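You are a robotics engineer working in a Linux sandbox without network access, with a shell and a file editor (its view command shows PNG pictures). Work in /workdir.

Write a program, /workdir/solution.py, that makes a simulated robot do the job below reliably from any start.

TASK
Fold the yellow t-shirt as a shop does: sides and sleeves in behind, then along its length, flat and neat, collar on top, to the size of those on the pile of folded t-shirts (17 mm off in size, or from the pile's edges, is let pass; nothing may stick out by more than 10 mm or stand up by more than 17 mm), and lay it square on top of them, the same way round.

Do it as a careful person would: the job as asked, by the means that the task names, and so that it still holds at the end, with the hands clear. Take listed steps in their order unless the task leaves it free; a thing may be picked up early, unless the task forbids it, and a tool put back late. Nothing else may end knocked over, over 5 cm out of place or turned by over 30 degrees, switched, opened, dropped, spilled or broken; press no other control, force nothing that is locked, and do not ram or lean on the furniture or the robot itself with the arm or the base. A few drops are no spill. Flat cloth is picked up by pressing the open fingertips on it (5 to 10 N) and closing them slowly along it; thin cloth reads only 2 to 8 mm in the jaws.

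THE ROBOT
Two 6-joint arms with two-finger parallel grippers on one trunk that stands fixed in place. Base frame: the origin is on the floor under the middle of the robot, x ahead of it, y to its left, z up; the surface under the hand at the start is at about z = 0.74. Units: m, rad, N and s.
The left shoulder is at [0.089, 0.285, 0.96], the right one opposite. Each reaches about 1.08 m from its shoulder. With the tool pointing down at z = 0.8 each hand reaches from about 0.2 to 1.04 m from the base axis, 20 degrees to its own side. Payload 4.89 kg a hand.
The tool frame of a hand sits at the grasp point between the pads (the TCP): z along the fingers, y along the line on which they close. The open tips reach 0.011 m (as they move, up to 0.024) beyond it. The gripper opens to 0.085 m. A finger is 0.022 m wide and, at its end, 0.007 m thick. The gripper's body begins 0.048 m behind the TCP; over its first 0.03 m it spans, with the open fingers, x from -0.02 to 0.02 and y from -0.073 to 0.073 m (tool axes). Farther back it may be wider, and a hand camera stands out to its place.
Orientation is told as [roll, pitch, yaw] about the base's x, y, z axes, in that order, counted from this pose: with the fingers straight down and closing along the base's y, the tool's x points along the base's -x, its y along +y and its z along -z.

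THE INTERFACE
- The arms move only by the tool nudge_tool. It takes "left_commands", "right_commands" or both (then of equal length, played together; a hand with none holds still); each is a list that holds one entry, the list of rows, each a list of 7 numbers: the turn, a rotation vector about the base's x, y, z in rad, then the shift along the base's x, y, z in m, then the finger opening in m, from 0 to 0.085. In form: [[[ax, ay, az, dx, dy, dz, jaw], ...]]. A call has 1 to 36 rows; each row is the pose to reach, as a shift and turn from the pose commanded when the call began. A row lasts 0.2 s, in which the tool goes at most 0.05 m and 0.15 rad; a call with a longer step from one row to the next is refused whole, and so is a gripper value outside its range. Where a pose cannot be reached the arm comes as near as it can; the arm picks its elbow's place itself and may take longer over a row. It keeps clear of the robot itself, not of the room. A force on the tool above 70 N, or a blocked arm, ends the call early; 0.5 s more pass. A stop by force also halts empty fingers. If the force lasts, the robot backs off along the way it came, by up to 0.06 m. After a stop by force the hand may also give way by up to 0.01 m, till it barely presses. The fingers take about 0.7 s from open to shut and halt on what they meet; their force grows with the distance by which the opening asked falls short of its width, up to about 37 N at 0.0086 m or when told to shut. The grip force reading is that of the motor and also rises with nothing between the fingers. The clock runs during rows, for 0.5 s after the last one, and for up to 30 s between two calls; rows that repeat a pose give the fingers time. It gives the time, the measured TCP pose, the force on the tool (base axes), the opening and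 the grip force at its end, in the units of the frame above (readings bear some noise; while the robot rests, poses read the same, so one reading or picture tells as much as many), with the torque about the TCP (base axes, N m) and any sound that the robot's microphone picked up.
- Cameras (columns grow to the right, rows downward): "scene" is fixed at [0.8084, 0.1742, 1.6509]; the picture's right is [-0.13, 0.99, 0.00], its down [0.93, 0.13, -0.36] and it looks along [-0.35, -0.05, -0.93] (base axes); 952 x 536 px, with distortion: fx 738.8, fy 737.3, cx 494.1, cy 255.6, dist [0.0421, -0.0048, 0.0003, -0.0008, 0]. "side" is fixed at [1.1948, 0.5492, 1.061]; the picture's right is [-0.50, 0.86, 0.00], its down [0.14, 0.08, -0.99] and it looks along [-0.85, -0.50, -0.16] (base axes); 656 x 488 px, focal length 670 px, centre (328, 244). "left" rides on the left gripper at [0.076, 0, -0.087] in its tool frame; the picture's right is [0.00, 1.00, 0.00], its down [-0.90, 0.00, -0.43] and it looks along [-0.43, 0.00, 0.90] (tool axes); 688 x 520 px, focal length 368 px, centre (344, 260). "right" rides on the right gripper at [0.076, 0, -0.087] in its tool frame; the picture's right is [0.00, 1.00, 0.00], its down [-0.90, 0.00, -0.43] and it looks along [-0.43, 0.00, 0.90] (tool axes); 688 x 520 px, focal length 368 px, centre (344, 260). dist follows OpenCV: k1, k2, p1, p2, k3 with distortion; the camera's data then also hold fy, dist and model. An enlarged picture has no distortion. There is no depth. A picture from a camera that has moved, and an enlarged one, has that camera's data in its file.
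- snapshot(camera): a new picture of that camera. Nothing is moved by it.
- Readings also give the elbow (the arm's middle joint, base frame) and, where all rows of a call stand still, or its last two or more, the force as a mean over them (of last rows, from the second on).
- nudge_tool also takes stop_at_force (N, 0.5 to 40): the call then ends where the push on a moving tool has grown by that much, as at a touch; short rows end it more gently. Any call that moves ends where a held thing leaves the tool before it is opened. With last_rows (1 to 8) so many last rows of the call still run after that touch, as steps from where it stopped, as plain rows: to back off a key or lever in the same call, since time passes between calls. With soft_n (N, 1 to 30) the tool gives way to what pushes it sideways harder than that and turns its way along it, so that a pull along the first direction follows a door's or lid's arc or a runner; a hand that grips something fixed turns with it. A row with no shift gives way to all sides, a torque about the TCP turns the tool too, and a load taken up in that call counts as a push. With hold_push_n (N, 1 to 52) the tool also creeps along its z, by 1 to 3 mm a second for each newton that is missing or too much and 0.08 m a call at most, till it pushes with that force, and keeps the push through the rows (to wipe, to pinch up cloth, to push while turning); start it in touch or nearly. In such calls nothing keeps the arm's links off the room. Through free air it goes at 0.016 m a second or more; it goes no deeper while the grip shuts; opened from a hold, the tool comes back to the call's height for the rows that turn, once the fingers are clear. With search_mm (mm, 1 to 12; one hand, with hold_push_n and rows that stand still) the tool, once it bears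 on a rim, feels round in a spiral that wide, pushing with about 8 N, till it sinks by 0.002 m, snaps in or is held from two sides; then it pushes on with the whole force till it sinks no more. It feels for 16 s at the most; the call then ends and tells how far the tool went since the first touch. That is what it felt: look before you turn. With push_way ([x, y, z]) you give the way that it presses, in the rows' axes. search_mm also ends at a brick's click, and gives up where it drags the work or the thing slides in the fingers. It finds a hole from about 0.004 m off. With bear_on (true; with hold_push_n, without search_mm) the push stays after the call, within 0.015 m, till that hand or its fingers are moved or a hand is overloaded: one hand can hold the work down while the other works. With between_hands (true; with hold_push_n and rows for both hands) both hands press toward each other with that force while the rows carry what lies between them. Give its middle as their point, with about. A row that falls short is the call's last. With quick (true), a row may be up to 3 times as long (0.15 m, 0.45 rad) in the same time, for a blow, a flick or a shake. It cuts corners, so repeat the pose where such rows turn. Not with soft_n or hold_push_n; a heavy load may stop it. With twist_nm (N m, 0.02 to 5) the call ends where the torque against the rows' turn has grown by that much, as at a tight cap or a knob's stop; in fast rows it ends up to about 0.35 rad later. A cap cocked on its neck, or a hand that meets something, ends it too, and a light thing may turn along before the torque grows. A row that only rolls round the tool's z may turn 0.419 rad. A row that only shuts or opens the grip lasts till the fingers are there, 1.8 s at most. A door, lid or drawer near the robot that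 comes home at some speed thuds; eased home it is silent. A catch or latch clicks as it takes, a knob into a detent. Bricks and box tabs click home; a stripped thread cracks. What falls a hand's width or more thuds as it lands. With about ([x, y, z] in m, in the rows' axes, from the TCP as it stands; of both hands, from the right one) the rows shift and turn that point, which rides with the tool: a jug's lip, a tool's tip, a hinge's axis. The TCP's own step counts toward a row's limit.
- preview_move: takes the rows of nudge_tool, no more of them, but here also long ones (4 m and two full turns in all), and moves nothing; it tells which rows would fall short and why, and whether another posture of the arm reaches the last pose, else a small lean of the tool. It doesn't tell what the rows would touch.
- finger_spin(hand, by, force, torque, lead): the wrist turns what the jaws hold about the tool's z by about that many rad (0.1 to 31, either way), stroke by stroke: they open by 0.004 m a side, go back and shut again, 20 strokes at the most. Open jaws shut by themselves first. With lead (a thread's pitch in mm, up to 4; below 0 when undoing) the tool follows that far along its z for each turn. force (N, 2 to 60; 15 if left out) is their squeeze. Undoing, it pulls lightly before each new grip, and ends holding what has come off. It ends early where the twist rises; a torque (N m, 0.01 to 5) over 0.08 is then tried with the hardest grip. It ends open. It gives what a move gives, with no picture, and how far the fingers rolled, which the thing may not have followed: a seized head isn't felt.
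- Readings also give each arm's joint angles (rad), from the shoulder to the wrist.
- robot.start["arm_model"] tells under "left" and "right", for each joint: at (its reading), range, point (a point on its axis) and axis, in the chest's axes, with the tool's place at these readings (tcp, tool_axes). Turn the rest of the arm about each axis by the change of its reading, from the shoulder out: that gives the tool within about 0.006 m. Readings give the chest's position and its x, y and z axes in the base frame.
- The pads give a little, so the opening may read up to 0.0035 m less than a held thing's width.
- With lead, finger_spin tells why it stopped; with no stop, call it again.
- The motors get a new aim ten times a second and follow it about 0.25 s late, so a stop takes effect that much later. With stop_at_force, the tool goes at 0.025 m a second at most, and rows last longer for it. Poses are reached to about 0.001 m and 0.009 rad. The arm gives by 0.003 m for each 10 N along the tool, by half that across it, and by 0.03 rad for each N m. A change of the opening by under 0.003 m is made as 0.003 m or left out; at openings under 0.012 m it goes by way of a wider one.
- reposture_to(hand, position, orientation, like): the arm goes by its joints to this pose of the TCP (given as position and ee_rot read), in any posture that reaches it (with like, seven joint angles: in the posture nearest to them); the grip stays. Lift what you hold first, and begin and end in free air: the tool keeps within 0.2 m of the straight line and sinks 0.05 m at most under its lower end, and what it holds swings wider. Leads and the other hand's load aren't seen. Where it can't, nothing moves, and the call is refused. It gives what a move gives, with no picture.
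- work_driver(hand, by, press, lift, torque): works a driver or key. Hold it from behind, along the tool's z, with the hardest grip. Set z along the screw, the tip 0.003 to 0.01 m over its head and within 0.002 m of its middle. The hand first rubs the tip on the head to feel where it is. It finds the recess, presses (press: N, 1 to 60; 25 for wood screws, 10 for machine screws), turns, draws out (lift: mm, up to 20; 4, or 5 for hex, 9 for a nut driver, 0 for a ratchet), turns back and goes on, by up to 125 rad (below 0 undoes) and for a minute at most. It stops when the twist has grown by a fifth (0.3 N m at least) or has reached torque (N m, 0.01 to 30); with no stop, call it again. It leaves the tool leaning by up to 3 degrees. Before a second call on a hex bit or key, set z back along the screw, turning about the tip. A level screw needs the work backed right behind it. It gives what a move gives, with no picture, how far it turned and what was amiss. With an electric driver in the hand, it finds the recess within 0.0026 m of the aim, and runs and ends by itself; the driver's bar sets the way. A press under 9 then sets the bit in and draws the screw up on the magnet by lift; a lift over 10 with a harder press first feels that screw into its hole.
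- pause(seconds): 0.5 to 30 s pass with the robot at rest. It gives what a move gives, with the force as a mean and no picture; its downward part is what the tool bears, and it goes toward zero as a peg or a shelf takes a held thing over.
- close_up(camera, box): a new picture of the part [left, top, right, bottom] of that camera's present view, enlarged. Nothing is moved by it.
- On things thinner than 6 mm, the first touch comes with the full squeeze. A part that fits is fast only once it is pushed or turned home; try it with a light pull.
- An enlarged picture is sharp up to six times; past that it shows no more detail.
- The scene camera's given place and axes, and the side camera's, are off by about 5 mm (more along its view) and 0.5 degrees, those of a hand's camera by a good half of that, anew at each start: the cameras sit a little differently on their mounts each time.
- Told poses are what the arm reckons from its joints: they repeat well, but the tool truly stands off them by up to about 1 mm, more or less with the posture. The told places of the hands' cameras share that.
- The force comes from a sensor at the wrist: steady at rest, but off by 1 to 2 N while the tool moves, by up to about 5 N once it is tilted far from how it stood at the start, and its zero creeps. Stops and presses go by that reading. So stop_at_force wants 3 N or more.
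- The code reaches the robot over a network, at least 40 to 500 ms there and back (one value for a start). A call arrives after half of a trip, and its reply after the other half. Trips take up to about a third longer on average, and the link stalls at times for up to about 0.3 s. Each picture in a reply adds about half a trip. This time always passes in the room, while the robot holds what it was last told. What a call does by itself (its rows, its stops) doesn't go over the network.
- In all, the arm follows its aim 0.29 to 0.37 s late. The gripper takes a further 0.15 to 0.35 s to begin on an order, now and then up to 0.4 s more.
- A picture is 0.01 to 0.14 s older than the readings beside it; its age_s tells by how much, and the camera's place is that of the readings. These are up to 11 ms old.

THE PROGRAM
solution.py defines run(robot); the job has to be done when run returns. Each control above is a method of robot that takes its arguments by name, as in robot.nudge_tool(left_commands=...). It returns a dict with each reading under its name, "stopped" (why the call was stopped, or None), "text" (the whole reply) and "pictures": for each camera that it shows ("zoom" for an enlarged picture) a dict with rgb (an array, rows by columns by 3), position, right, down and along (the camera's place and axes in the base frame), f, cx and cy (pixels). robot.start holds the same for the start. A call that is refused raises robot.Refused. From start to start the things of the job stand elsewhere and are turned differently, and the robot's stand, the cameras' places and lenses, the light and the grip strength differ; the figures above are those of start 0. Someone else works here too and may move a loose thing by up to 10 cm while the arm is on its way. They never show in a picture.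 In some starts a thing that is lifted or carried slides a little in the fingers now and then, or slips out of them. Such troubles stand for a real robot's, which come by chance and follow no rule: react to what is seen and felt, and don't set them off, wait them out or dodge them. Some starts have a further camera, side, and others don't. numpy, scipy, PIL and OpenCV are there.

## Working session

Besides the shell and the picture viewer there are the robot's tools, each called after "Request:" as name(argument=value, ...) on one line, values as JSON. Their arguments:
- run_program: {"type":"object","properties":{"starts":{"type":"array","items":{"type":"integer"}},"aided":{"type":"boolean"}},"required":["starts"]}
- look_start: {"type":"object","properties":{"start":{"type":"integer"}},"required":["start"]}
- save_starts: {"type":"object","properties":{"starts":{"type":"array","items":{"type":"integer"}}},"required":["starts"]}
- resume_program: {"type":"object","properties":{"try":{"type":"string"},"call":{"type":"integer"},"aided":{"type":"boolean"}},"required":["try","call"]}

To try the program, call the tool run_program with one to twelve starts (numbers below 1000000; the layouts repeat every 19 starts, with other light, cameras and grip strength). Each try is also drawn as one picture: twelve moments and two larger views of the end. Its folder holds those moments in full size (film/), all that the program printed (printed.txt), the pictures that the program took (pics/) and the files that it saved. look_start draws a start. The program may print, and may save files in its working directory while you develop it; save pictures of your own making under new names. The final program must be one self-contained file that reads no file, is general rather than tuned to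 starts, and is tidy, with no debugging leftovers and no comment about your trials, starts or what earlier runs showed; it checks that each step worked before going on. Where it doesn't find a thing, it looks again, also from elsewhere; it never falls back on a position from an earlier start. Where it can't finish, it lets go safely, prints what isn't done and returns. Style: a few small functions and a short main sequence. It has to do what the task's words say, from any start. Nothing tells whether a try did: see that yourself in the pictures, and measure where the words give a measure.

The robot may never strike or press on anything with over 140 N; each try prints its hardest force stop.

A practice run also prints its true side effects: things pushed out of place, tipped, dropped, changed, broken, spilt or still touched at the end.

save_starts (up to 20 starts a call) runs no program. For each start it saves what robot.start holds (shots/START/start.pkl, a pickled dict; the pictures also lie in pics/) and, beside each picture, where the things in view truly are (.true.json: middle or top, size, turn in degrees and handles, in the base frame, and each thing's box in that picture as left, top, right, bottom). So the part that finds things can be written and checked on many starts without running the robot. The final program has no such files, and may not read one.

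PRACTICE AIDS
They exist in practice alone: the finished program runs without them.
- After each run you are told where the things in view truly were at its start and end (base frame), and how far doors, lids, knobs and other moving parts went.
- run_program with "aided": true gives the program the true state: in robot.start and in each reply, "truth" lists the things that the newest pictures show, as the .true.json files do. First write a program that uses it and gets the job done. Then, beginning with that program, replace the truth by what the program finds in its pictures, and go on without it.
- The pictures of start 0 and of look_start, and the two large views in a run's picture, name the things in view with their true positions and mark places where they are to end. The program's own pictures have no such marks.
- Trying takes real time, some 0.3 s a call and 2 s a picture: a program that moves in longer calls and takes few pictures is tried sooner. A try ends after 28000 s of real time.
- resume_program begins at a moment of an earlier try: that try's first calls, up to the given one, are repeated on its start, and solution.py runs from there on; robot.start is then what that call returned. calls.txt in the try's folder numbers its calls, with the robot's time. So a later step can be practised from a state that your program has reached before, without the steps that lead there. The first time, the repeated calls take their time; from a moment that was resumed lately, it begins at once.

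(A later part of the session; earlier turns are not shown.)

```bash
cd /workdir; sed -n 330,760p main.py
```

```text
        view[better] = cv2.remap(picture["rgb"], columns, rows, cv2.INTER_LINEAR)[better]
        nearest[better] = distance[better]
    return view


def tints(view):
    """Log ratios red to green (real) and green to blue (imaginary), which shade does not change."""
    light = np.log(cv2.GaussianBlur(view, (0, 0), 0.8) + 4.0)
    return light[..., 0] - light[..., 1] + 1j * (light[..., 1] - light[..., 2])


def is_yellow(view):
    tint = tints(view)
    return (tint.imag - tint.real > 0.25) & (tint.real > 0.08)


def largest_patch(mask, grid):
    """The largest patch of a mask: its filled area and its outline with outward normals."""
    mask = cv2.morphologyEx(mask.astype(np.uint8), cv2.MORPH_OPEN, np.ones((3, 3)))
    contours = cv2.findContours(mask, cv2.RETR_EXTERNAL, cv2.CHAIN_APPROX_NONE)[0]
    if not contours:
        return None
    contour = max(contours, key=cv2.contourArea)
    filled = cv2.drawContours(np.zeros_like(mask), [contour], 0, 1, -1).astype(bool)
    points = grid[contour[:, 0, 1], contour[:, 0, 0]]
    smooth = gaussian_filter1d(points, 6, mode="wrap")
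    normals = 1j * unit(np.roll(smooth, 1) - np.roll(smooth, -1))
    normals *= np.sign(dot(points - points.mean(), normals).sum())
    points = gaussian_filter1d(points, 1.5, mode="wrap")
    return SimpleNamespace(filled=filled, area=filled.sum() * abs(grid[0, 1] - grid[0, 0]) ** 2, centre=grid[filled].mean(),
                           points=points, normals=normals, tree=cKDTree(space(points)))


def shows_print(view, patch):
    hue, saturation, value = hsv(view)
    printed = patch.filled & (saturation > 70) & (value > 40) & ((hue < 7) | (hue > 85))
    return printed.sum() / patch.filled.sum() * patch.area > 2e-4


def relief(pictures, grid, heights):
    """For each place of a grid, the height at which two pictures show the same grain there."""
    def grain(picture, height):
        light = cv2.remap(picture["rgb"].sum(2).astype(np.float32), *project(picture, space(grid, TABLE_Z + height)), cv2.INTER_LINEAR)
        fine = gaussian_filter(light, 0.8) - gaussian_filter(light, 3)
        return fine / np.sqrt(gaussian_filter(fine ** 2, 3.5) + 0.3)

    agreement = [gaussian_filter(grain(pictures[0], height) * grain(pictures[1], height), 5) for height in heights]
    return median_filter(heights[np.argmax(agreement, 0)], 9)


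# Half the outline of the flat shirt: from between the collar's tips, real part up, imaginary part sideways.
CUFF_TOP, CUFF_BOTTOM, HEM_CORNER = -0.114 + 0.25j, -0.194 + 0.195j, -0.42 + 0.152j
HALF_OUTLINE = [("neck", -0.019), ("neck", -0.0135 + 0.03j), ("shoulder", 0.0515j), ("shoulder", -0.0095 + 0.061j),
                ("shoulder", -0.0235 + 0.089j), ("sleeve", -0.041 + 0.133j), ("sleeve", -0.052 + 0.155j),
                ("cuff", CUFF_TOP), ("armpit", CUFF_BOTTOM), ("side", -0.18 + 0.158j), ("hem", HEM_CORNER),
                (None, HEM_CORNER.real)]


def mirrored(z, side):
    return z.real + 1j * side * np.imag(z)


def make_pattern():
    rows = []
    for (part, a), (_, b) in zip(HALF_OUTLINE, HALF_OUTLINE[1:]):
        n = round(abs(b - a) / 0.004)
        rows += [(mirrored(a + (k + 0.5) / n * (b - a), side), mirrored(-1j * unit(b - a), side), part, side,
                  {"neck": 2.5, "shoulder": 2.0, "side": 0.6, "hem": 0.6}.get(part, 1.0))
                 for k in range(n) for side in (1, -1)]
    return SimpleNamespace(**dict(zip(("points", "normals", "part", "side", "weight"), map(np.array, zip(*rows)))))


PATTERN = make_pattern()
COLLAR = (np.abs(PATTERN.points.imag) < 0.1) & (PATTERN.part != "hem")


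def settle_pattern(patch, neck, up, weight=PATTERN.weight):
    """Draws the pattern onto the outline; gives its place and how well each of its points is met."""
    for slack in (0.015, 0.01, 0.007, 0.005, 0.004, 0.004, 0.006):
        points, normals = neck + up * PATTERN.points, up * PATTERN.normals
        distance, nearest = patch.tree.query(space(points))
        met = np.exp(-(distance / slack) ** 2 / 2) * (dot(normals, patch.normals[nearest]) > 0.85)
        slopes = np.c_[normals.real, normals.imag, dot(1j * (points - neck), normals)]
        weighted = slopes.T * met * weight
        dx, dy, turn = np.linalg.solve(weighted @ slopes + np.diag([0.1, 0.1, 0.002]),
                                       weighted @ dot(patch.points[nearest] - points, normals))
        neck, up = neck + dx + 1j * dy, up * np.exp(1j * turn)
    return neck, up, met


def fit_pattern(patch):
    """The place of the flat pattern that explains most of a shirt's outline."""
    points, normals, guesses = patch.points[::4], patch.normals[::4], []
    for up in np.exp(1j * np.radians(np.arange(0, 360, 3))):
        i, j = np.nonzero(dot(normals[:, None], up * PATTERN.normals) > 0.95)
        chest = points[i] - up * (PATTERN.points[j] + 0.15) - patch.centre
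        votes = gaussian_filter(np.histogram2d(chest.real, chest.imag, 100, [[-0.25, 0.25]] * 2, weights=PATTERN.weight[j])[0], 1)
        row, column = np.unravel_index(votes.argmax(), votes.shape)
        guesses.append((votes.max(), patch.centre + 0.005 * complex(row - 49.5, column - 49.5) + 0.15 * up, up))
    peaks = [g for k, g in enumerate(guesses) if g[0] >= max(guesses[k - 1][0], guesses[(k + 1) % len(guesses)][0])]
    fits = [settle_pattern(patch, neck, up) for _, neck, up in sorted(peaks, key=lambda g: -g[0])[:12]]
    return max(fits, key=lambda fit: fit[2] @ PATTERN.weight)


def fit_collar(patch, neck, up):
    """The collar near a given place: where it is, its direction, and how well the outline follows it on its worse side."""
    neck, up, met = settle_pattern(patch, neck, up, PATTERN.weight * COLLAR)
    return SimpleNamespace(place=neck, up=up, match=min(met[COLLAR & (PATTERN.side == side)].mean() for side in (1, -1)))


def stitching(view, grid, patch):
    """How clearly a line of stitches runs beside each point of the outline."""
    light = np.log(1 + view[..., :2].sum(2).astype(np.float32))
    places = patch.points[:, None] - np.arange(0.001, 0.024, 0.001) * patch.normals[:, None]
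    rows, columns = (((places - grid[0, 0]) / (end - grid[0, 0])).real.astype(np.float32) for end in (grid[1, 0], grid[0, 1]))
    band = cv2.remap(light, columns, rows, cv2.INTER_LINEAR)
    valley = np.minimum(np.minimum(band[:, :-6], band[:, 6:]) - band[:, 3:-3], 0.12)
    return gaussian_filter1d(maximum_filter1d(valley, 3, axis=1), 8, axis=0, mode="wrap").max(1)


class Shirt:
    """The yellow shirt in a view from above; one that was seen before is followed from where it lay."""

    def __init__(self, view, grid, patch, before=None):
        self.patch, self.points, self.normals, self.centre = patch, patch.points, patch.normals, patch.centre
        self.neck, self.up, self.met = settle_pattern(patch, before.neck, before.up) if before else fit_pattern(patch)
        self.match, self.collar = self.met @ PATTERN.weight, fit_collar(patch, self.neck, self.up)
        self.hem_corners = {side: self.points[dot(self.points, self.up * (-1 + 0.8j * side)).argmax()] for side in (1, -1)}
        self.stitched, self.face_up = stitching(view, grid, patch), shows_print(view, patch)

    def unevenness(self):
        """How far the shirt is from lying flat and straight; up to 1 it is fit to be folded."""
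        spine, hem = self.collar.place - sum(self.hem_corners.values()) / 2, self.hem_corners[1] - self.hem_corners[-1]
        outline = (self.points - self.collar.place) / unit(spine)
        waists = [np.ptp(np.r_[0, outline.imag[np.abs(outline.real + down) < 0.004]]) for down in (0.25, 0.33)]
        return max((1 - self.collar.match) / 0.3, (0.14 - self.patch.area) / 0.01, (0.3 - abs(hem)) / 0.045,
                   abs(abs(spine) - 0.418) / 0.02, np.abs(np.subtract(waists, 0.303)).max() / 0.016,
                   np.abs(np.angle([self.collar.up / spine, hem / (1j * spine)])).max() / 0.12)

    def place(self, local, side=1):
        return self.neck + self.up * mirrored(local, side)

    def edge_near(self, place):
        return self.points[np.abs(self.points - place).argmin()]

    def corners(self):
        """The outline's corners as (place, outward normal, merit); sharp and hemmed ones count most."""
        bulge = dot(2 * self.points - np.roll(self.points, 25) - np.roll(self.points, -25), self.normals)
        merit = bulge + np.minimum(0.13, 1.6 * maximum_filter1d(self.stitched, 41, mode="wrap"))
        found = (bulge > 0.008) & (bulge == maximum_filter1d(bulge, 41, mode="wrap"))
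        return list(zip(self.points[found], self.normals[found], merit[found]))


class Box:
    """The box round something folded; its own places count up (real) and sideways (imaginary) from its centre."""

    def __init__(self, patch, up):
        for slack in (0.6, 0.4, 0.3):
            slants = [np.angle(patch.normals / (up * edge)) for edge in (1j, -1j, -1)]
            facing = [np.abs(slant) < max(slack, np.sort(np.abs(slant))[20]) for slant in slants]
            up = up * np.exp(1j * np.dot([0.4, 0.4, 0.2], [slant[chosen].mean() for slant, chosen in zip(slants, facing)]))
        points = patch.points / up
        left, right, bottom = np.median(points.imag[facing[0]]), np.median(points.imag[facing[1]]), np.median(points.real[facing[2]])
        self.up, top = up, points.real.max()
        self.centre = self.up * complex(top + bottom, left + right) / 2
        self.length, self.width, self.patch = top - bottom, left - right, patch
        self.outline = (patch.points - self.centre) / self.up

    def place(self, local):
        return self.centre + self.up * local

    def edge_toward(self, direction, start=0j):
        """Where a ray from one of its own places leaves the outline."""
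        seen = (self.outline - start) / direction
        return self.patch.points[np.where(np.abs(seen.imag) < 0.004, seen.real, -1).argmax()]

    def sticks_out(self):
        return max(np.abs(self.outline.imag).max() - self.width / 2, -self.outline.real.min() - self.length / 2)


# ---------------------------------------------------------------- looking about

def rest_pose(arms, hand):
    """A pose beside the table from which the hand is out of the way."""
    table = arms.table
    choices = [pose(BASE[hand] + 0.42 * np.exp(1j * a), 0.32, a, jaw=OPEN) for a in SIDE[hand] * np.arange(-0.6, 0.7, 0.1)]
    wall = [TABLE_DEPTH - (table.local(plane(posture(hand, q)[2])).imag + RADII).max() for q in choices]
    return choices[max(k for k, room in enumerate(wall) if room >= min(0.06, max(wall)))]


def detours(start, goals, rest):
    """Ways for both hands from start to goals, from plain ones to ever more devious ones."""
    yield {h: [start[h], goals[h]] for h in HANDS}
    for h in HANDS:
        yield {h: [start[h], goals[h]], OTHER[h]: [start[OTHER[h]], start[OTHER[h]], goals[OTHER[h]]]}
    yield {h: [start[h], rest[h], goals[h]] for h in HANDS}
    chance = np.random.default_rng(0)
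    for _ in range(150):
        way = {}
        for h in HANDS:
            aside = [moved(q, 0.08 * (unit(plane(q) - plane(ends[OTHER[h]])) + complex(*chance.normal(size=2))), chance.uniform(0, 0.12))
                     for q, ends in ((start[h], start), (goals[h], goals))]
            way[h] = [aside[0], (*aside, rest[h])[chance.integers(3)], aside[1], goals[h]]
        yield way


def free_way(arms, goals, height=0.2):
    """The room on a good way of empty hands to poses, and that way; a hand that has no goal goes to rest."""
    rest = {h: rest_pose(arms, h) for h in HANDS}
    goals = {**rest, **goals}
    raised = {h: moved(arms.aim[h], rise=max(0.0, min(height, goals[h][2]) - arms.aim[h][2])) for h in HANDS}
    enough = min(0.035, clearance(arms.pose, arms.table), arms.room({h: [goals[h]] for h in HANDS}, goals)) - 0.005
    tried = []
    for way in detours(raised, goals, rest):
        tried.append((arms.room(way), way))
        if tried[-1][0] > enough:
            break
    return max(tried, key=lambda t: t[0])


def travel(arms, goals, height=0.2):
    arms.move(free_way(arms, goals, height)[1])


def nearest_hand(place):
    return min(HANDS, key=lambda h: abs(place - BASE[h]))


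def survey(arms, leans):
    """Pictures from above the free end of the table, looking along it."""
    table, pictures = arms.table, []
    for lean in leans:
        travel(arms, {"right": pose(table.place(0.22 + 0.28j), 0.40, np.angle(table.along), lean * table.along, OPEN)})
        pictures.append(arms.picture("right"))
    return pictures


def look_down_on(arms, place, aside=0.0):
    """A picture of a place, from as nearly above it as the nearer hand can get."""
    hand = nearest_hand(place)
    way, leans = unit(place - BASE[hand]), np.arange(-0.19, 0.9, 0.02)
    tips = (0.076 - 0.1115j + 0.46j * np.exp(0.19j)) * np.exp(1j * leans)
    poses = [pose(place + (tip.real + 1j * aside) * way, tip.imag, np.angle(way), lean * way, OPEN) for lean, tip in zip(leans, tips)]
    travel(arms, {hand: poses[np.maximum(posture(hand, poses)[0], ARM_SPAN - 0.02).argmin()]})
    return arms.picture(hand)


def see_yellow(arms, height):
    """The view, its grid and the yellow patch in it; a small patch is looked at from above it."""
    grid = arms.table.place(np.add.outer(np.arange(1.0, -0.1, -0.001), 1j * np.arange(-0.08, 0.72, 0.001)))
    for leans in ((-0.35, 0.2), (-0.6, 0.0, 0.55)):
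        pictures = survey(arms, leans)
        patch = largest_patch(is_yellow(top_view(pictures, grid, height)), grid)
        if patch and patch.area > 0.01:
            if patch.area < 0.06:
                pictures.append(look_down_on(arms, patch.centre))
            view = top_view(pictures, grid, height)
            return view, grid, largest_patch(is_yellow(view), grid)
    raise Unable("the yellow t-shirt is not to be seen")


def see_shirt(arms, before=None):
    return Shirt(*see_yellow(arms, 0.003), before)


def find_pile(arms):
    """Roughly where the pile is, with the tints of its top and of the bare table."""
    grid = arms.table.place(np.add.outer(np.arange(0.1, 1.2, 0.004), 1j * np.arange(0.02, 0.68, 0.004)))
    in_reach = np.minimum(*(np.abs(grid - BASE[h]) for h in HANDS)) < 1.08
    for lean in (0.55, 0.3, 0.75, 0.0):
        view = top_view(survey(arms, [lean]), grid, 0.03)
        tint, seen = tints(view), view.any(2) & in_reach
        bare = median(tint[seen])
        coloured = seen & (np.abs(tint - bare) > 0.25) & ~is_yellow(view)
        patch = largest_patch(cv2.morphologyEx(coloured.astype(np.uint8), cv2.MORPH_OPEN, np.ones((7, 7))), grid)
        if patch and patch.area > 0.02:
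            return patch.centre, median(tint[patch.filled]), bare
    raise Unable("the pile is not to be seen")


def see_pile(arms):
    """The box round the pile's top shirt, its collar up, and the height at which two views of its top agree."""
    centre, colour, bare = find_pile(arms)
    pictures = [look_down_on(arms, centre, aside) for aside in (-0.05, 0.05)]
    grid = centre + np.add.outer(np.arange(-0.22, 0.22, 0.001), 1j * np.arange(-0.22, 0.22, 0.001))
    middle = grid[150:-150, 150:-150]
    height = min(np.arange(0.01, 0.13, 0.002),
                 key=lambda h: np.abs(np.subtract(*(tints(top_view([p], middle, h)) for p in pictures))).mean())
    view = top_view(pictures, grid, height - 0.002)
    alike, light = np.abs(tints(view) - colour) < 0.5 * abs(bare - colour), view.sum(2)
    patch = alike.any() and largest_patch(alike & (light > 0.55 * np.median(light[alike])), grid)
    if not patch or patch.area < 0.02:
        raise Setback("the pile is not where it was")
    (x, y), sides, angle = cv2.minAreaRect(space(patch.points)[:, :2].astype(np.float32))
    axis = np.exp(1j * np.radians(angle)) * (1 if sides[0] > sides[1] else 1j)
    notch = {up: np.abs(patch.points - complex(x, y) - up * max(sides) / 2).min() for up in (axis, -axis)}
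    pile = Box(patch, max(notch, key=notch.get))
    pile.height = height
    return pile


# ---------------------------------------------------------------- gripping

def fingertip_shortfall(opening):
    return FINGERTIP - np.interp(opening, [0, 0.02, 0.04, 0.06, 0.085], [0.0245, 0.0247, 0.023, 0.0193, 0.011])


def strain(hand, places, easy):
    """A cost that grows as places get hard to reach."""
    distance = np.abs(places - BASE[hand])
    return (np.maximum(0, distance - easy) / 0.12) ** 2 + 400 * np.maximum(0, distance - 1.01) + 30 * np.maximum(0, 0.27 - distance)


def easiest(arms, options):
    """Of options (cost, paths, ...), the easiest that has room, if any; a hand without a path rests."""
    def effort(option):
        return option[0] + sum(strain(h, plane(np.array(p)), 0.7).max() + 0.05 * abs(posture(h, p)[1]).max() for h, p in option[1].items())

    rest = {h: rest_pose(arms, h) for h in HANDS}
    paths = {h: [option[1].get(h, [rest[h]]) for option in options] for h in HANDS}
    stages = [{h: np.reshape([p[round(t * (len(p) - 1))] for p in paths[h]], (-1, 7)) for h in HANDS} for t in (0, 1, 0.7, 0.35)]
    for option in sorted((options[k] for k in roomy(stages, arms.table)), key=effort)[:40]:
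        above = {h: moved(p[0], rise=0.11) for h, p in option[1].items()}
        if arms.room({h: p + [moved(p[-1], rise=0.09)] for h, p in option[1].items()}, {**rest, **above}) > 0.02:
            if all(free_way(arms, {h: moved(p[k], rise=0.11) for h, p in option[1].items()})[0] > 0.017 for k in (0, -1)):
                return option
    return None


def edge_grips(hand, edge, outward, bite, tilt=0j, gap=0.009, slant=0.05):
    """Poses with one open finger just outside an edge of the cloth and one, a little higher, pressing on it.

    Far out the hand leans along its pads, for which it may have to turn a little against the edge.
    """
    opening = bite + gap
    for twist in (0, 0.25, -0.25, 0.5, -0.5):
        closing = outward * np.exp(1j * twist)
        place = edge - (bite - opening / 2) * closing
        pads = 1j * closing * np.sign(dot(1j * closing, place - BASE[hand]))
        q = within_reach(hand, pose(place, 0.0, np.angle(pads), pads * dot(tilt, pads) - slant * closing, opening), pads)[0]
        if length(q[4:6]) < 0.7 and posture(hand, q)[0] <= ARM_SPAN:
            q[2] = 0.009 * abs(tool_frames(q)[1][0, 2, 0]) + (slant - 0.05) * opening / 2 - fingertip_shortfall(opening) - 0.0005
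            grips = [np.r_[q[:3], yaw_of(hand, place, ahead), q[4:]] for ahead in (pads, -pads)]
            return sorted(grips, key=lambda grip: abs(posture(hand, grip)[1][0]))
    return []


def closing_rows(grip, outward):
    """Poses that shut the fingers along the cloth, the inner finger staying where it is."""
    closing = 1j * np.exp(1j * grip[3])
    inward = -closing * np.sign(dot(closing, outward))
    return [moved(grip, inward * (grip[6] - w) / 2, fingertip_shortfall(grip[6]) - fingertip_shortfall(w), w)
            for w in np.r_[np.linspace(grip[6], 0.013, 5)[1:], 0, 0]]


def scooping_rows(hand, edge, outward, ahead, bite):
    """Poses that shut the fingers on a thick edge, the outer one scraping the table, the inner one standing on the cloth."""
    rows = []
    for opening in np.r_[np.linspace(bite + 0.012, 0.013, 6), 0.0105, 0.009]:
        tilt = np.arcsin(0.008 / (opening + 0.007))
        closing, fingers = space(-outward * np.cos(tilt), np.sin(tilt)), space(-outward * np.sin(tilt), -np.cos(tilt))
        tip = space(edge - bite * outward, 0.006) + fingertip_shortfall(opening) * fingers - opening / 2 * closing
        rows.append(pose(plane(tip), tip[2], yaw_of(hand, edge, ahead), -tilt * outward, opening * (opening > 0.012)))
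    pads = ahead * np.sign(dot(ahead, edge - BASE[hand]))
    lean = length(within_reach(hand, rows, pads) - rows).max()
    return [q + pose(0j, 0.009 * np.sin(lean), 0.0, lean * pads) for q in rows]


def pinch(arms, grips, closing):
    """Presses the open fingertips on the cloth, shuts them and makes sure that they hold it."""
    travel(arms, {h: moved(q, rise=0.11) for h, q in grips.items()})
    arms.move({h: [moved(q, rise=0.008), q] for h, q in grips.items()}, speed=[0.035, 0.005])
    arms.play(closing)
    if not all(arms.holds(h) for h in grips):
        raise Setback("a pinch came up empty")


def let_go(arms, away):
    """Opens the hands and draws them off the cloth."""
    arms.play({h: [moved(arms.pose[h], rise=0.01 * abs(tool_frames(arms.pose[h])[1][0, 2, 1]), jaw=0.02)] for h in away})
    ways = [{h: [moved(arms.aim[h], part * shift, 0.008), moved(arms.aim[h], 1.2 * part * shift, 0.09) * [1, 1, 1, 1, lean, lean, 1]]
             for h, shift in away.items()} for part in (1, 0.5, 0, -0.5) for lean in (1, 0.5, 0)]
    arms.move(max(ways, key=lambda way: min(0.015, arms.room(way))), speed=[0.02, 0.04])


def put_down(arms):
    """Lowers whatever the hands may hold over the table and lets it go."""
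    shut = [h for h in HANDS if arms.pose[h][6] < 0.01]
    high = [h for h in shut if arms.pose[h][2] > 0.1 and arms.holds(h)]
    if high:
        middle = np.mean([arms.table.local(plane(arms.pose[h])) for h in high])
        shift = arms.table.place(complex(*np.clip([middle.real, middle.imag], 0.15, 0.35))) - arms.table.place(middle)
        with suppress(Setback):
            arms.move({h: [moved(arms.aim[h], shift), moved(arms.aim[h], shift, 0.06 - arms.aim[h][2])] for h in high})
    if shut:
        with suppress(Setback):
            let_go(arms, {h: 0j for h in shut})


@contextmanager
def recovering(arms):
    """Ends a step that meets a setback with the cloth put down."""
    try:
        yield
    except Setback as setback:
        print("Setback:", setback)
        put_down(arms)


def resting(hand, place, pads, level, opening):
    """The pose in which both open fingertips rest on a level, leaning along their pads as far as it takes."""
    q = within_reach(hand, pose(place, level + 0.02, yaw_of(hand, place, pads), jaw=opening), pads * np.sign(dot(pads, place - BASE[hand])))[0]
    q[2] = level + np.abs(tool_frames(q)[1][0, 2]) @ [0.011, 0.007 + opening / 2, -fingertip_shortfall(opening)]
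    return q


def press(arms, place, along, level, opening, force, shift=0j, turn=0.0):
    """Lowers the open fingertips on cloth, in a row about along a direction, down to a level or till they bear on it.

    Gives the hand, and the path on which it has room to make a given shift and turn from there.
    """
    options = []
    for hand, twist in product(HANDS, np.arange(8) * np.pi / 4):
        steps = np.linspace(0, 1, 3 + int(abs(turn) / 0.3))
        path = [resting(hand, place + t * shift, 1j * along * np.exp(1j * (twist + t * turn)), level, opening) for t in steps]
        if np.abs(np.diff(np.array(path)[:, 3])).max() < 1:
            options.append((abs(np.sin(twist)) + 3 * length(np.array(path)[:, 4:6]).max(), {hand: path}))
    best = easiest(arms, options)
    if not best:
        raise Setback("the t-shirt is out of reach")
    (hand, path), = best[1].items()
```

```bash
cd /workdir; sed -n 760,1182p main.py
```

```text
    (hand, path), = best[1].items()
    travel(arms, {hand: moved(path[0], rise=0.06)}, path[0][2] + 0.06)
    arms.move({hand: [moved(path[0], rise=0.025), path[0]]}, [0.02, 0.005], stop_at_force=force)
    return hand, [moved(q, rise=arms.aim[hand][2] - path[0][2]) for q in path[1:]]


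def pat(arms, place, along, level):
    """Presses cloth flat with the open fingertips."""
    hand, _ = press(arms, place, along, level, 0.05, 5)
    arms.move({hand: [moved(arms.aim[hand], rise=0.07)]}, 0.02)


def slide(arms, place, along, goal, turn, level):
    """Slides flat cloth under the open fingertips to a goal and turns it."""
    hand, path = press(arms, place, along, level - 0.004, 0.08, 3, goal - place, turn)
    arms.move({hand: path}, SLIDE_SPEED, hold_push_n=SLIDE_PUSH)
    arms.move({hand: [moved(arms.aim[hand], rise=0.08)]}, 0.02)


# ---------------------------------------------------------------- spreading the shirt out

def lay_choices(table, pile, hold):
    """Costs, ends, directions and lines of the hands for dragging a hanging shirt out flat, the best first."""
    ends = table.place(np.add.outer(np.arange(0.0, 0.6, 0.02), 1j * np.arange(0.05, 0.6, 0.02))).reshape(-1, 1)
    across = np.exp(1j * np.radians(np.arange(15, 166, 5)))
    if hold.body is None:
        across, forward = np.r_[across, across], np.r_[1j * across, -1j * across]
    else:
        forward = 1j * across * np.sign(dot(1j * hold.across, hold.body))
    cost = (np.angle(across / hold.across) / 1.5) ** 2 + (np.angle(across / 1j) / 1.2) ** 4 + 0 * ends.real
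    for h in HANDS:
        end = ends + SIDE[h] * hold.half * across
        begin = end - (hold.drop + 0.05) * forward
        cost += strain(h, end, 0.88) + 0.5 * strain(h, begin, 0.8) + 2 * strain(h, end - hold.drop * forward, 0.82)
        cost += (np.maximum(0, np.maximum(table.local(begin).imag, table.local(end).imag) - 0.54 + 0.15 * hold.splay) / 0.03) ** 2
        cost += (np.maximum(0, 0.27 - begin.real) / 0.03) ** 2
        for spot in hold.next_grips:
            cost += np.minimum(1.5, strain(h, ends + spot.real * forward + SIDE[h] * spot.imag * across, 0.86))
    free = table.local(pile.patch.points).real.min()
    for corner, side in product(hold.footprint, (1, -1)):
        spot = table.local(ends + forward * mirrored(corner, side))
        for margin in (spot.real, spot.imag, TABLE_DEPTH - 0.1 - spot.imag, free - spot.real):
            cost += (np.maximum(0, 0.04 - margin) / 0.025) ** 2
    i, j = np.unravel_index(np.argsort(cost, axis=None)[:1200], cost.shape)
    return cost[i, j], ends[i, 0], forward[j], across[j]


def lay_paths(plan, grips, half):
    """Paths that lift the gripped cloth, and that drag it out along the table."""
    lift, drag, forward, across = {}, {}, plan.forward, plan.turned
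    middle, begin = np.mean([plane(q) for q in grips.values()]), plan.end - (plan.drop + 0.05) * forward
    for h, q in grips.items():
        yaw = q[3] + np.angle(across / plan.across)
        if plan.splay:
            yaw += np.angle((np.exp(1j * yaw) / forward) ** 2) / 2
        finish, tilt = plan.end + SIDE[h] * half * across, -SIDE[h] * plan.tilt * across
        top = pose(begin + SIDE[h] * half * across, plan.drop + 0.04, yaw, -SIDE[h] * max(plan.tilt, 0.7 * plan.splay) * across)
        lift[h] = [moved(q, rise=0.05, jaw=0)]
        for t in (0.25, 0.5, 0.75, 1):
            place = middle + t * (begin - middle) + SIDE[h] * half * plan.across * (across / plan.across) ** t
            lift[h].append(lift[h][0] + t * (top - lift[h][0]))
            lift[h][-1][..., :3] = space(place, 0.05 + (plan.drop - 0.01) * t ** 0.6)
        splay = plan.splay * SIDE[h] * np.sign(dot(across, 1j * forward))
        trailing = -forward * np.exp(1j * splay)
        drag[h] = [moved(top, 0.02 * forward, -0.04), pose(finish - 0.09 * forward, 0.08, yaw + 0.7 * splay, tilt + 0.3 * trailing),
                   pose(finish, 0.012, yaw + splay, tilt + 0.55 * trailing)]
    return lift, drag


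def lay_ways(arms, pile, edge, hold, extra_tilt):
    """Safe ways for the hands to take their edges (place, outward normal) and lay the shirt out by them."""
    line = edge["left"][0] - edge["right"][0]
    plan = SimpleNamespace(across=unit(line), outwards={h: edge[h][1] for h in HANDS}, **hold)
    plan.body = -sum(plan.outwards.values()) if plan.splay else None
    plan.tilt, near = np.clip(3 * (0.15 - abs(line) / 2), 0, 0.25) + extra_tilt, min(plan.half, abs(line) / 2)
    options = [dict(zip(HANDS, grips)) for grips in product(*(edge_grips(h, *edge[h], plan.bite, -SIDE[h] * plan.tilt * plan.across) for h in HANDS))]
    options = [grips for grips in options if clearance(grips, arms.table) > 0.02]
    costs, *choices = lay_choices(arms.table, pile, plan) if options else [None]
    for plan.grips in options:
        plan.end, plan.forward, plan.turned = choices
        lift, drag = lay_paths(plan, plan.grips, near)[0], lay_paths(plan, plan.grips, plan.half)[1]
        for k in roomy([{h: (lift[h] + drag[h])[k] for h in HANDS} for k in (-1, 4, 2, -2)], arms.table)[:100:11]:
            plan.end, plan.forward, plan.turned = (choice[k] for choice in choices)
            lift, drag = lay_paths(plan, plan.grips, near)
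            if all(arms.room({h: lift[h] + path[h] for h in HANDS}, plan.grips) > 0.02 for path in (drag, lay_paths(plan, plan.grips, plan.half)[1])):
                yield SimpleNamespace(cost=costs[k] + 5 * extra_tilt + sum(strain(h, edge[h][0], 0.88) for h in HANDS), **vars(plan))
                break


def plan_lay(arms, pile, edges, hold):
    """The cheapest safe way, if any, to lay the shirt out by two edges."""
    plans = []
    for extra_tilt, pair in product((0.0, 0.3), (edges, edges[::-1])):
        if not plans or not extra_tilt or min(plan.cost for plan in plans) > 4:
            plans += lay_ways(arms, pile, dict(zip(HANDS, pair)), hold, extra_tilt)
    return min(plans, key=lambda plan: plan.cost, default=None)


def lay_out(arms, plan):
    """Takes the shirt in both hands, pulls it taut and drags it out flat."""
    def half_apart():
        return abs(plane(arms.pose["left"]) - plane(arms.pose["right"])) / 2

    pinch(arms, plan.grips, {h: closing_rows(plan.grips[h], plan.outwards[h]) for h in HANDS})
    held = dict(arms.pose)
    arms.move(lay_paths(plan, held, min(plan.half, half_apart()))[0])
    half = half_apart()
    if plan.half > half + 0.003:
        taut = arms.move({h: path[-1:] for h, path in lay_paths(plan, held, plan.half)[0].items()}, stop_at_force=3)
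        half = half_apart() - 0.008 * taut
    arms.move(lay_paths(plan, held, half)[1])
    let_go(arms, {h: -0.035 * unit(plane(arms.pose[h][4:6])) for h in HANDS})


def by_shoulders(shirt):
    """A hold on the shoulders, as far out as they lie flat, for a lay that turns the shirt over."""
    line, out, edges = np.array([z for _, z in HALF_OUTLINE[3:8]]), np.arange(SHOULDER_GRIP, 0.135, -0.005), []
    for side in (1, -1):
        spots = shirt.place(np.interp(out, line.imag, line.real) + 1j * out, side)
        misses = [max(0.011, abs(shirt.edge_near(spot) - spot)) for spot in spots]
        edges.append((shirt.edge_near(spots[np.argmin(misses)]), shirt.up * np.exp(0.53j * side)))
    return edges, dict(half=SHOULDER_GRIP + 0.005, drop=0.35, bite=0.028, splay=0.53,
                       footprint=[z + 0.085 for z in (0.05j, CUFF_TOP, HEM_CORNER)] + [-0.375 + 0.08j] * int(shirt.face_up),
                       next_grips=[0.05 + 0.07j, -0.33 + 0.07j] if shirt.face_up else [])


def by_corners(shirt, skip):
    """A hold on two good corners that lie far apart."""
    pairs = sorted(combinations(shirt.corners(), 2), key=lambda ab: -abs(ab[0][0] - ab[1][0]) - ab[0][2] - ab[1][2])
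    edges = [corner[:2] for corner in pairs[skip % len(pairs)]]
    return edges, dict(half=0.24, drop=0.34, bite=FIRST_BITE, splay=0.0, footprint=[0.24j, -0.33 + 0.12j], next_grips=[])


def better_place(arms, pile, shirt, edges, hold):
    """The cost, place and turn that would make the shirt easiest to take by a hold."""
    options = []
    for goal, turn in product(arms.table.place(np.array([0.22 + 0.22j, 0.26 + 0.28j])), np.radians(np.arange(-150, 181, 30))):
        spin = np.exp(1j * turn)
        outline = arms.table.local(goal + (shirt.points - shirt.centre) * spin)
        plan = plan_lay(arms, pile, [(goal + (edge - shirt.centre) * spin, outward * spin) for edge, outward in edges], hold)
        if plan and min(outline.real.min(), outline.imag.min()) > -0.03:
            options.append((plan.cost + 10 + 3 * abs(turn), goal, turn))
    return min(options, key=lambda option: option[0], default=(np.inf, None, None))


def spread(arms, pile):
    """Lays the shirt out again and again till it lies flat on its face."""
    stuck, allowed = 0, 1.0
    for _ in range(16):
        with recovering(arms):
            shirt = see_shirt(arms)
            if not shirt.face_up and shirt.unevenness() < 2:
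                if shirt.unevenness() < allowed:
                    return shirt
                allowed += 0.2
            edges, hold = by_shoulders(shirt) if shirt.match > 145 and stuck < 2 else by_corners(shirt, stuck // 2)
            plan = plan_lay(arms, pile, edges, hold)
            cost, stuck = plan.cost if plan else np.inf, stuck + 1
            other, goal, turn = better_place(arms, pile, shirt, edges, hold) if cost > 15 else (cost, None, None)
            if other < cost:
                slide(arms, shirt.centre, shirt.up, goal, turn, 0.004)
            elif plan:
                lay_out(arms, plan)
                stuck = 0
    raise Unable("the t-shirt does not come to lie flat")


# ---------------------------------------------------------------- folding

def fold_path(held, outward, crease, square, landing, arch, lean):
    """The arc on which a held edge is carried over a crease; the fingers end leaning back toward it."""
    radius = dot(plane(held) - crease, square)
    path = []
    for t in np.linspace(0, 1, 9)[1:]:
        step = moved(held, -radius * (1 - np.cos(np.pi * t)) * square, arch * radius * np.sin(np.pi * t) + landing * t ** 0.5, 0.0)
        turn = 2 * t * np.angle(square / outward)
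        step[3] += turn
        step[4:6] += space(lean * t * outward * np.exp(1j * turn))[:2]
        path.append(step)
    return path


def plan_fold(arms, edges, crease, square, landing, arch, bite):
    """The easiest way, if any, to fold one or two edges (place, outward normal) over a crease square to a direction."""
    def ways(hand, edge, outward, inward):
        return [(3 * tilt ** 2 + 4 * (0.65 - lean), [q] + fold_path(closing_rows(q, outward)[-1], outward, crease, square, landing, arch, lean))
                for tilt in (0, 0.25, 0.45, 0.65) for q in edge_grips(hand, edge, outward, bite, tilt * inward) for lean in (0.65, 0.3, 0.0, -0.3)]

    options = []
    for hands in permutations(HANDS, len(edges)):
        held = dict(zip(hands, edges))
        across = unit(held["left"][0] - held["right"][0]) if len(edges) == 2 else None
        for way in product(*(ways(h, *held[h], -SIDE[h] * across if across else unit(BASE[h] - held[h][0])) for h in hands)):
            costs, paths = zip(*way)
            cost = sum(costs) + (np.angle((across or 1j) / 1j) / 1.3) ** 4
            options.append((cost, dict(zip(hands, paths)), {h: held[h][1] for h in hands}, square))
    return easiest(arms, options)


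def fold(arms, plan):
    if not plan:
        raise Setback("a fold is out of reach")
    _, paths, outwards, square = plan
    pinch(arms, {h: path[0] for h, path in paths.items()}, {h: closing_rows(path[0], outwards[h]) for h, path in paths.items()})
    arms.move({h: path[1:] for h, path in paths.items()}, speed=0.04)
    let_go(arms, {h: -0.035 * square ** 2 / outwards[h] for h in paths})


def loose_edges(shirt, side, crease, square):
    """The cuff and the hem's corner of one side, as far as they still lie beyond the crease."""
    beyond, down = dot(shirt.points - crease, square), dot(shirt.neck - shirt.points, shirt.up)
    edges = []
    if beyond[down < 0.25].max() > 0.065:
        k = np.abs(shirt.points - shirt.place(0.45 * CUFF_TOP + 0.55 * CUFF_BOTTOM, side)).argmin()
        facing = shirt.normals[np.arange(k - 12, k + 13) % len(shirt.points)].mean()
        edges.append((shirt.points[k], square * np.exp(1j * np.clip(np.angle(facing / square), -0.7, 0.7))))
    if dot(shirt.hem_corners[side] - crease, square) > 0.03:
        edges.append((shirt.edge_near(shirt.hem_corners[side] + 0.02 * shirt.up + 0.004 * square), square))
    return edges


def fold_sides(arms, shirt, pile):
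    """Folds both sides with their sleeves onto the back, to the pile's width; gives the strip that is left."""
    hem = sum(shirt.hem_corners.values()) / 2
    for side in (1, -1):
        for _ in range(4):
            up = unit(shirt.collar.place - hem)
            crease = shirt.collar.place + up * (-0.026 + 1j * side * (pile.width / 2 + SHOULDER_EXTRA))
            square = 1j * side * unit(crease - hem - 1j * side * up * (pile.width / 2 - HEM_TAPER))
            edges = loose_edges(shirt, side, crease, square)
            if not edges:
                break
            with recovering(arms):
                plans = (plan_fold(arms, some, crease + 0.004 * square, square, 0.016, 0.8, SIDE_BITE) for some in (edges, edges[:1]))
                fold(arms, next(filter(None, plans), None))
            shirt = see_shirt(arms, shirt)
            if shirt.met[PATTERN.part == "neck"].mean() < 0.3:
                raise Setback("the t-shirt has shifted")
    strip = Box(shirt.patch, unit(shirt.collar.place - hem))
    if abs(strip.width - pile.width) > 0.025 or strip.sticks_out() > 0.03:
        raise Setback("the sides do not lie folded in")
    return strip


def plan_length_fold(arms, centre, up, shoulders, crease):
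    """A two-handed fold of a strip that lies, or were to lie, at a centre and with its collar a given way."""
    landing = arms.table.local(centre + up * (2 * crease - np.conj(shoulders)))
    if min(landing.real.min(), landing.imag.min()) < -0.005:
        return None
    return plan_fold(arms, [(centre + up * z, up) for z in shoulders], centre + up * crease, up, 0.025, ARCH, 0.036)


def move_strip(arms, strip, pile, shoulders, crease):
    """Slides the strip to the nearest place where both hands can fold it; gives the way its collar then points."""
    table, spots = arms.table, []
    for u, v, turn in product(np.arange(0.2, 0.42, 0.02), np.arange(0.115, 0.34, 0.02), np.radians(np.arange(-45, 46, 7.5))):
        centre, up = table.place(complex(u, v)), strip.up * np.exp(1j * turn)
        outline = centre + up * strip.outline[::20]
        if min(table.local(outline).real.min(), table.local(outline).imag.min(), pile.patch.tree.query(space(outline))[0].min() - 0.045) > -0.01:
            reach = sum(strain(h, centre + up * np.array([0.2, -0.25]), 0.85).max() for h in HANDS)
            spots.append((abs(centre - strip.centre) + 0.15 * abs(turn) + 0.1 * reach + 0.3 * abs(up.imag), centre, up))
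    for _, centre, up in sorted(spots, key=lambda spot: spot[0])[:300]:
        if all(plan_length_fold(arms, centre + 0.008 * off * up, up * np.exp(0.04 * off), shoulders, crease) for off in (0, 1j, -1j)):
            slide(arms, strip.place(0.0), strip.up, centre, np.angle(up / strip.up), 0.004)
            return up
    raise Setback("there is no place where both hands reach the t-shirt")


def is_neat(bundle, pile):
    return (bundle.face_up and bundle.sticks_out() < 0.025
            and abs(bundle.length - pile.length) < 0.04 and abs(bundle.width - pile.width) < 0.03)


def see_bundle(arms, up):
    view, _, patch = see_yellow(arms, 0.018)
    bundle = Box(patch, up)
    bundle.face_up = shows_print(view, patch)
    return bundle


def fold_length(arms, strip, pile):
    """Folds the strip's collar end over its hem, to the pile's length; gives the bundle, which lies face up."""
    for _ in range(5):
        collar = fit_collar(strip.patch, strip.place(strip.length / 2), strip.up)
        shoulders = [(strip.edge_toward(1, 0.074j * side) - strip.centre) / strip.up for side in (1, -1)]
        crease = dot(collar.place - strip.centre, strip.up) - pile.length - LENGTH_EXTRA
        plan, up = plan_length_fold(arms, strip.centre, strip.up, shoulders, crease), strip.up
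        with recovering(arms):
            if plan:
                fold(arms, plan)
            else:
                up = move_strip(arms, strip, pile, shoulders, crease)
        bundle = see_bundle(arms, -up)
        if is_neat(bundle, pile):
            return bundle
        strip = Box(bundle.patch, up)
        if strip.length < 0.38:
            break
    raise Setback("the collar end does not fold over")


# ---------------------------------------------------------------- onto the pile

# The held edge's way up onto the pile: how far it has still to go, and its height over the pile.
CLIMB = [(0.26, 0.036), (0.21, 0.076), (0.15, 0.094), (0.06, 0.094), (0.026, 0.071), (0.008, 0.046), (0.0, 0.024)]


def plan_tow(table, pile):
    """The slanting way on which the bundle, held at its far side near the fold, trails onto the pile without turning.

    It tells, in the pile's own axes, the far side, the direction of pull, the held spot and where the bundle starts.
    """
    side = 1j * np.sign(dot(1j * pile.up, table.along))
    for slant in np.arange(0.63, 0.3, -0.05):
        pull = side * np.cos(slant) - np.sin(slant)
        start = -0.26 / np.cos(slant) * pull
        if table.local(pile.place(start)).imag < 0.47:
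            break
    return SimpleNamespace(side=side, pull=pull, spot=BALANCE - 0.08 * np.tan(slant), start=start)


def line_up(arms, bundle, pile):
    """Slides the bundle to where the tow begins, the same way round as the pile."""
    goal = pile.place(plan_tow(arms.table, pile).start)
    for _ in range(3):
        turn = np.angle(pile.up / bundle.up)
        if abs(goal - bundle.centre) + 0.15 * abs(turn) < 0.025:
            break
        slide(arms, bundle.place(BALANCE), bundle.up, goal + BALANCE * pile.up, turn, 0.01)
        bundle = see_bundle(arms, pile.up)
    if not is_neat(bundle, pile) or abs(goal - bundle.centre) > 0.04:
        raise Setback("the folded t-shirt does not lie ready")
    return bundle


def tow(arms, bundle, pile, bite, least):
    """Tows the bundle onto the pile, if the grip comes out thick enough to hold both its halves."""
    hand, way = nearest_hand(pile.centre), plan_tow(arms.table, pile)
    edge, outward, pull = bundle.edge_toward(way.side, way.spot), bundle.up * way.side, pile.up * way.pull
    end, options = pile.place((edge - bundle.centre) / bundle.up - EDGE_AHEAD * way.side), []
    for ahead in (1j * outward, -1j * outward):
        closing = scooping_rows(hand, edge, outward, ahead, bite)
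        yaw = closing[0][3] + np.angle(pile.up / bundle.up)
        climb = [pose(end - short * abs(way.start) / 0.32 * pull, pile.height + height, yaw, -(0.1 + short) * pull) for short, height in CLIMB]
        options.append((0, {hand: closing + [moved(closing[-1], 0.02 * pull, 0.015)] + climb}))
    best = easiest(arms, options)
    if not best:
        raise Setback("the pile is out of reach from where the t-shirt lies")
    path = best[1][hand]
    pinch(arms, {hand: path[0]}, {hand: path[1:len(closing)]})
    if arms.reading[hand + "_gripper_width"] < least:
        raise Setback("the grip holds only half of the t-shirt")
    arms.move({hand: path[len(closing):]}, 0.045)
    let_go(arms, {hand: 0.02 * pull})


def see_stacked(arms, pile):
    """The box round the bundle on the pile, with its highest spot and that spot's height over the pile and over the rest."""
    pictures = [look_down_on(arms, pile.centre, aside) for aside in (-0.05, 0.05)]
    grid = pile.place(np.add.outer(np.arange(0.24, -0.24, -0.001), 1j * np.arange(0.24, -0.24, -0.001)))
    view = top_view(pictures, grid, pile.height + 0.022)
    patch = largest_patch(is_yellow(view), grid)
    if not patch or patch.area < 0.02:
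        raise Setback("the t-shirt is not on the pile")
    bundle = Box(patch, pile.up)
    inner = cv2.erode(patch.filled.astype(np.uint8), np.ones((15, 15))) > 0
    heights = relief(pictures, grid, pile.height + np.arange(0.0, 0.07, 0.0015))[inner] - pile.height
    bundle.peak, bundle.height, bundle.level = grid[inner][heights.argmax()], heights.max(), np.median(heights)
    bundle.face_up = shows_print(view, patch)
    return bundle


def flatten(arms, pile):
    """Pats down what stands up from the bundle on the pile; gives the bundle as it then lies."""
    for _ in range(PATS):
        bundle = see_stacked(arms, pile)
        if bundle.height - bundle.level < 0.011 and bundle.height < 0.036:
            return bundle
        spot = (bundle.peak - bundle.centre) / bundle.up
        place = bundle.place(complex(np.clip(spot.real, -0.075, 0.075), np.clip(spot.imag, -0.07, 0.07)))
        pat(arms, place, pile.up, pile.height + 0.006)
    return see_stacked(arms, pile)


def stack(arms, bundle, pile):
    """Brings the bundle onto the pile."""
    for bite, least in ((0.022, 0.0055), (0.028, 0.0055), (0.034, 0.0)):
        with recovering(arms):
            tow(arms, line_up(arms, bundle, pile), pile, bite, least)
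            return
        bundle = see_bundle(arms, pile.up)
        if abs(bundle.centre - pile.centre) < 0.24 or not is_neat(bundle, pile):
            break
    raise Setback("the t-shirt does not get onto the pile")


def misfit(bundle, pile):
    """How far the bundle's corners are from the pile's, along or across it."""
    corners = np.array([1 + 1j, 1 - 1j, -1 + 1j, -1 - 1j]) / 2
    off = np.subtract(*(box.place(corners.real * box.length + 1j * corners.imag * box.width) for box in (bundle, pile))) / pile.up
    return max(np.abs(off.real).max(), np.abs(off.imag).max())


PATS, ROUNDS = 4, 1


def run(robot):
    arms = Arms(robot, Table([robot.start["pictures"][camera] for camera in ("scene", *HANDS)]))
    try:
        for _ in range(ROUNDS):
            with recovering(arms):
                pile = see_pile(arms)
                shirt = spread(arms, pile)
                strip = fold_sides(arms, shirt, pile)
                bundle = fold_length(arms, strip, pile)
                pile = see_pile(arms)
                stack(arms, bundle, pile)
                misfit(flatten(arms, pile), pile)
                break
    except Unable as reason:
        print("Not done:", reason)
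    with recovering(arms):
        travel(arms, {})
```

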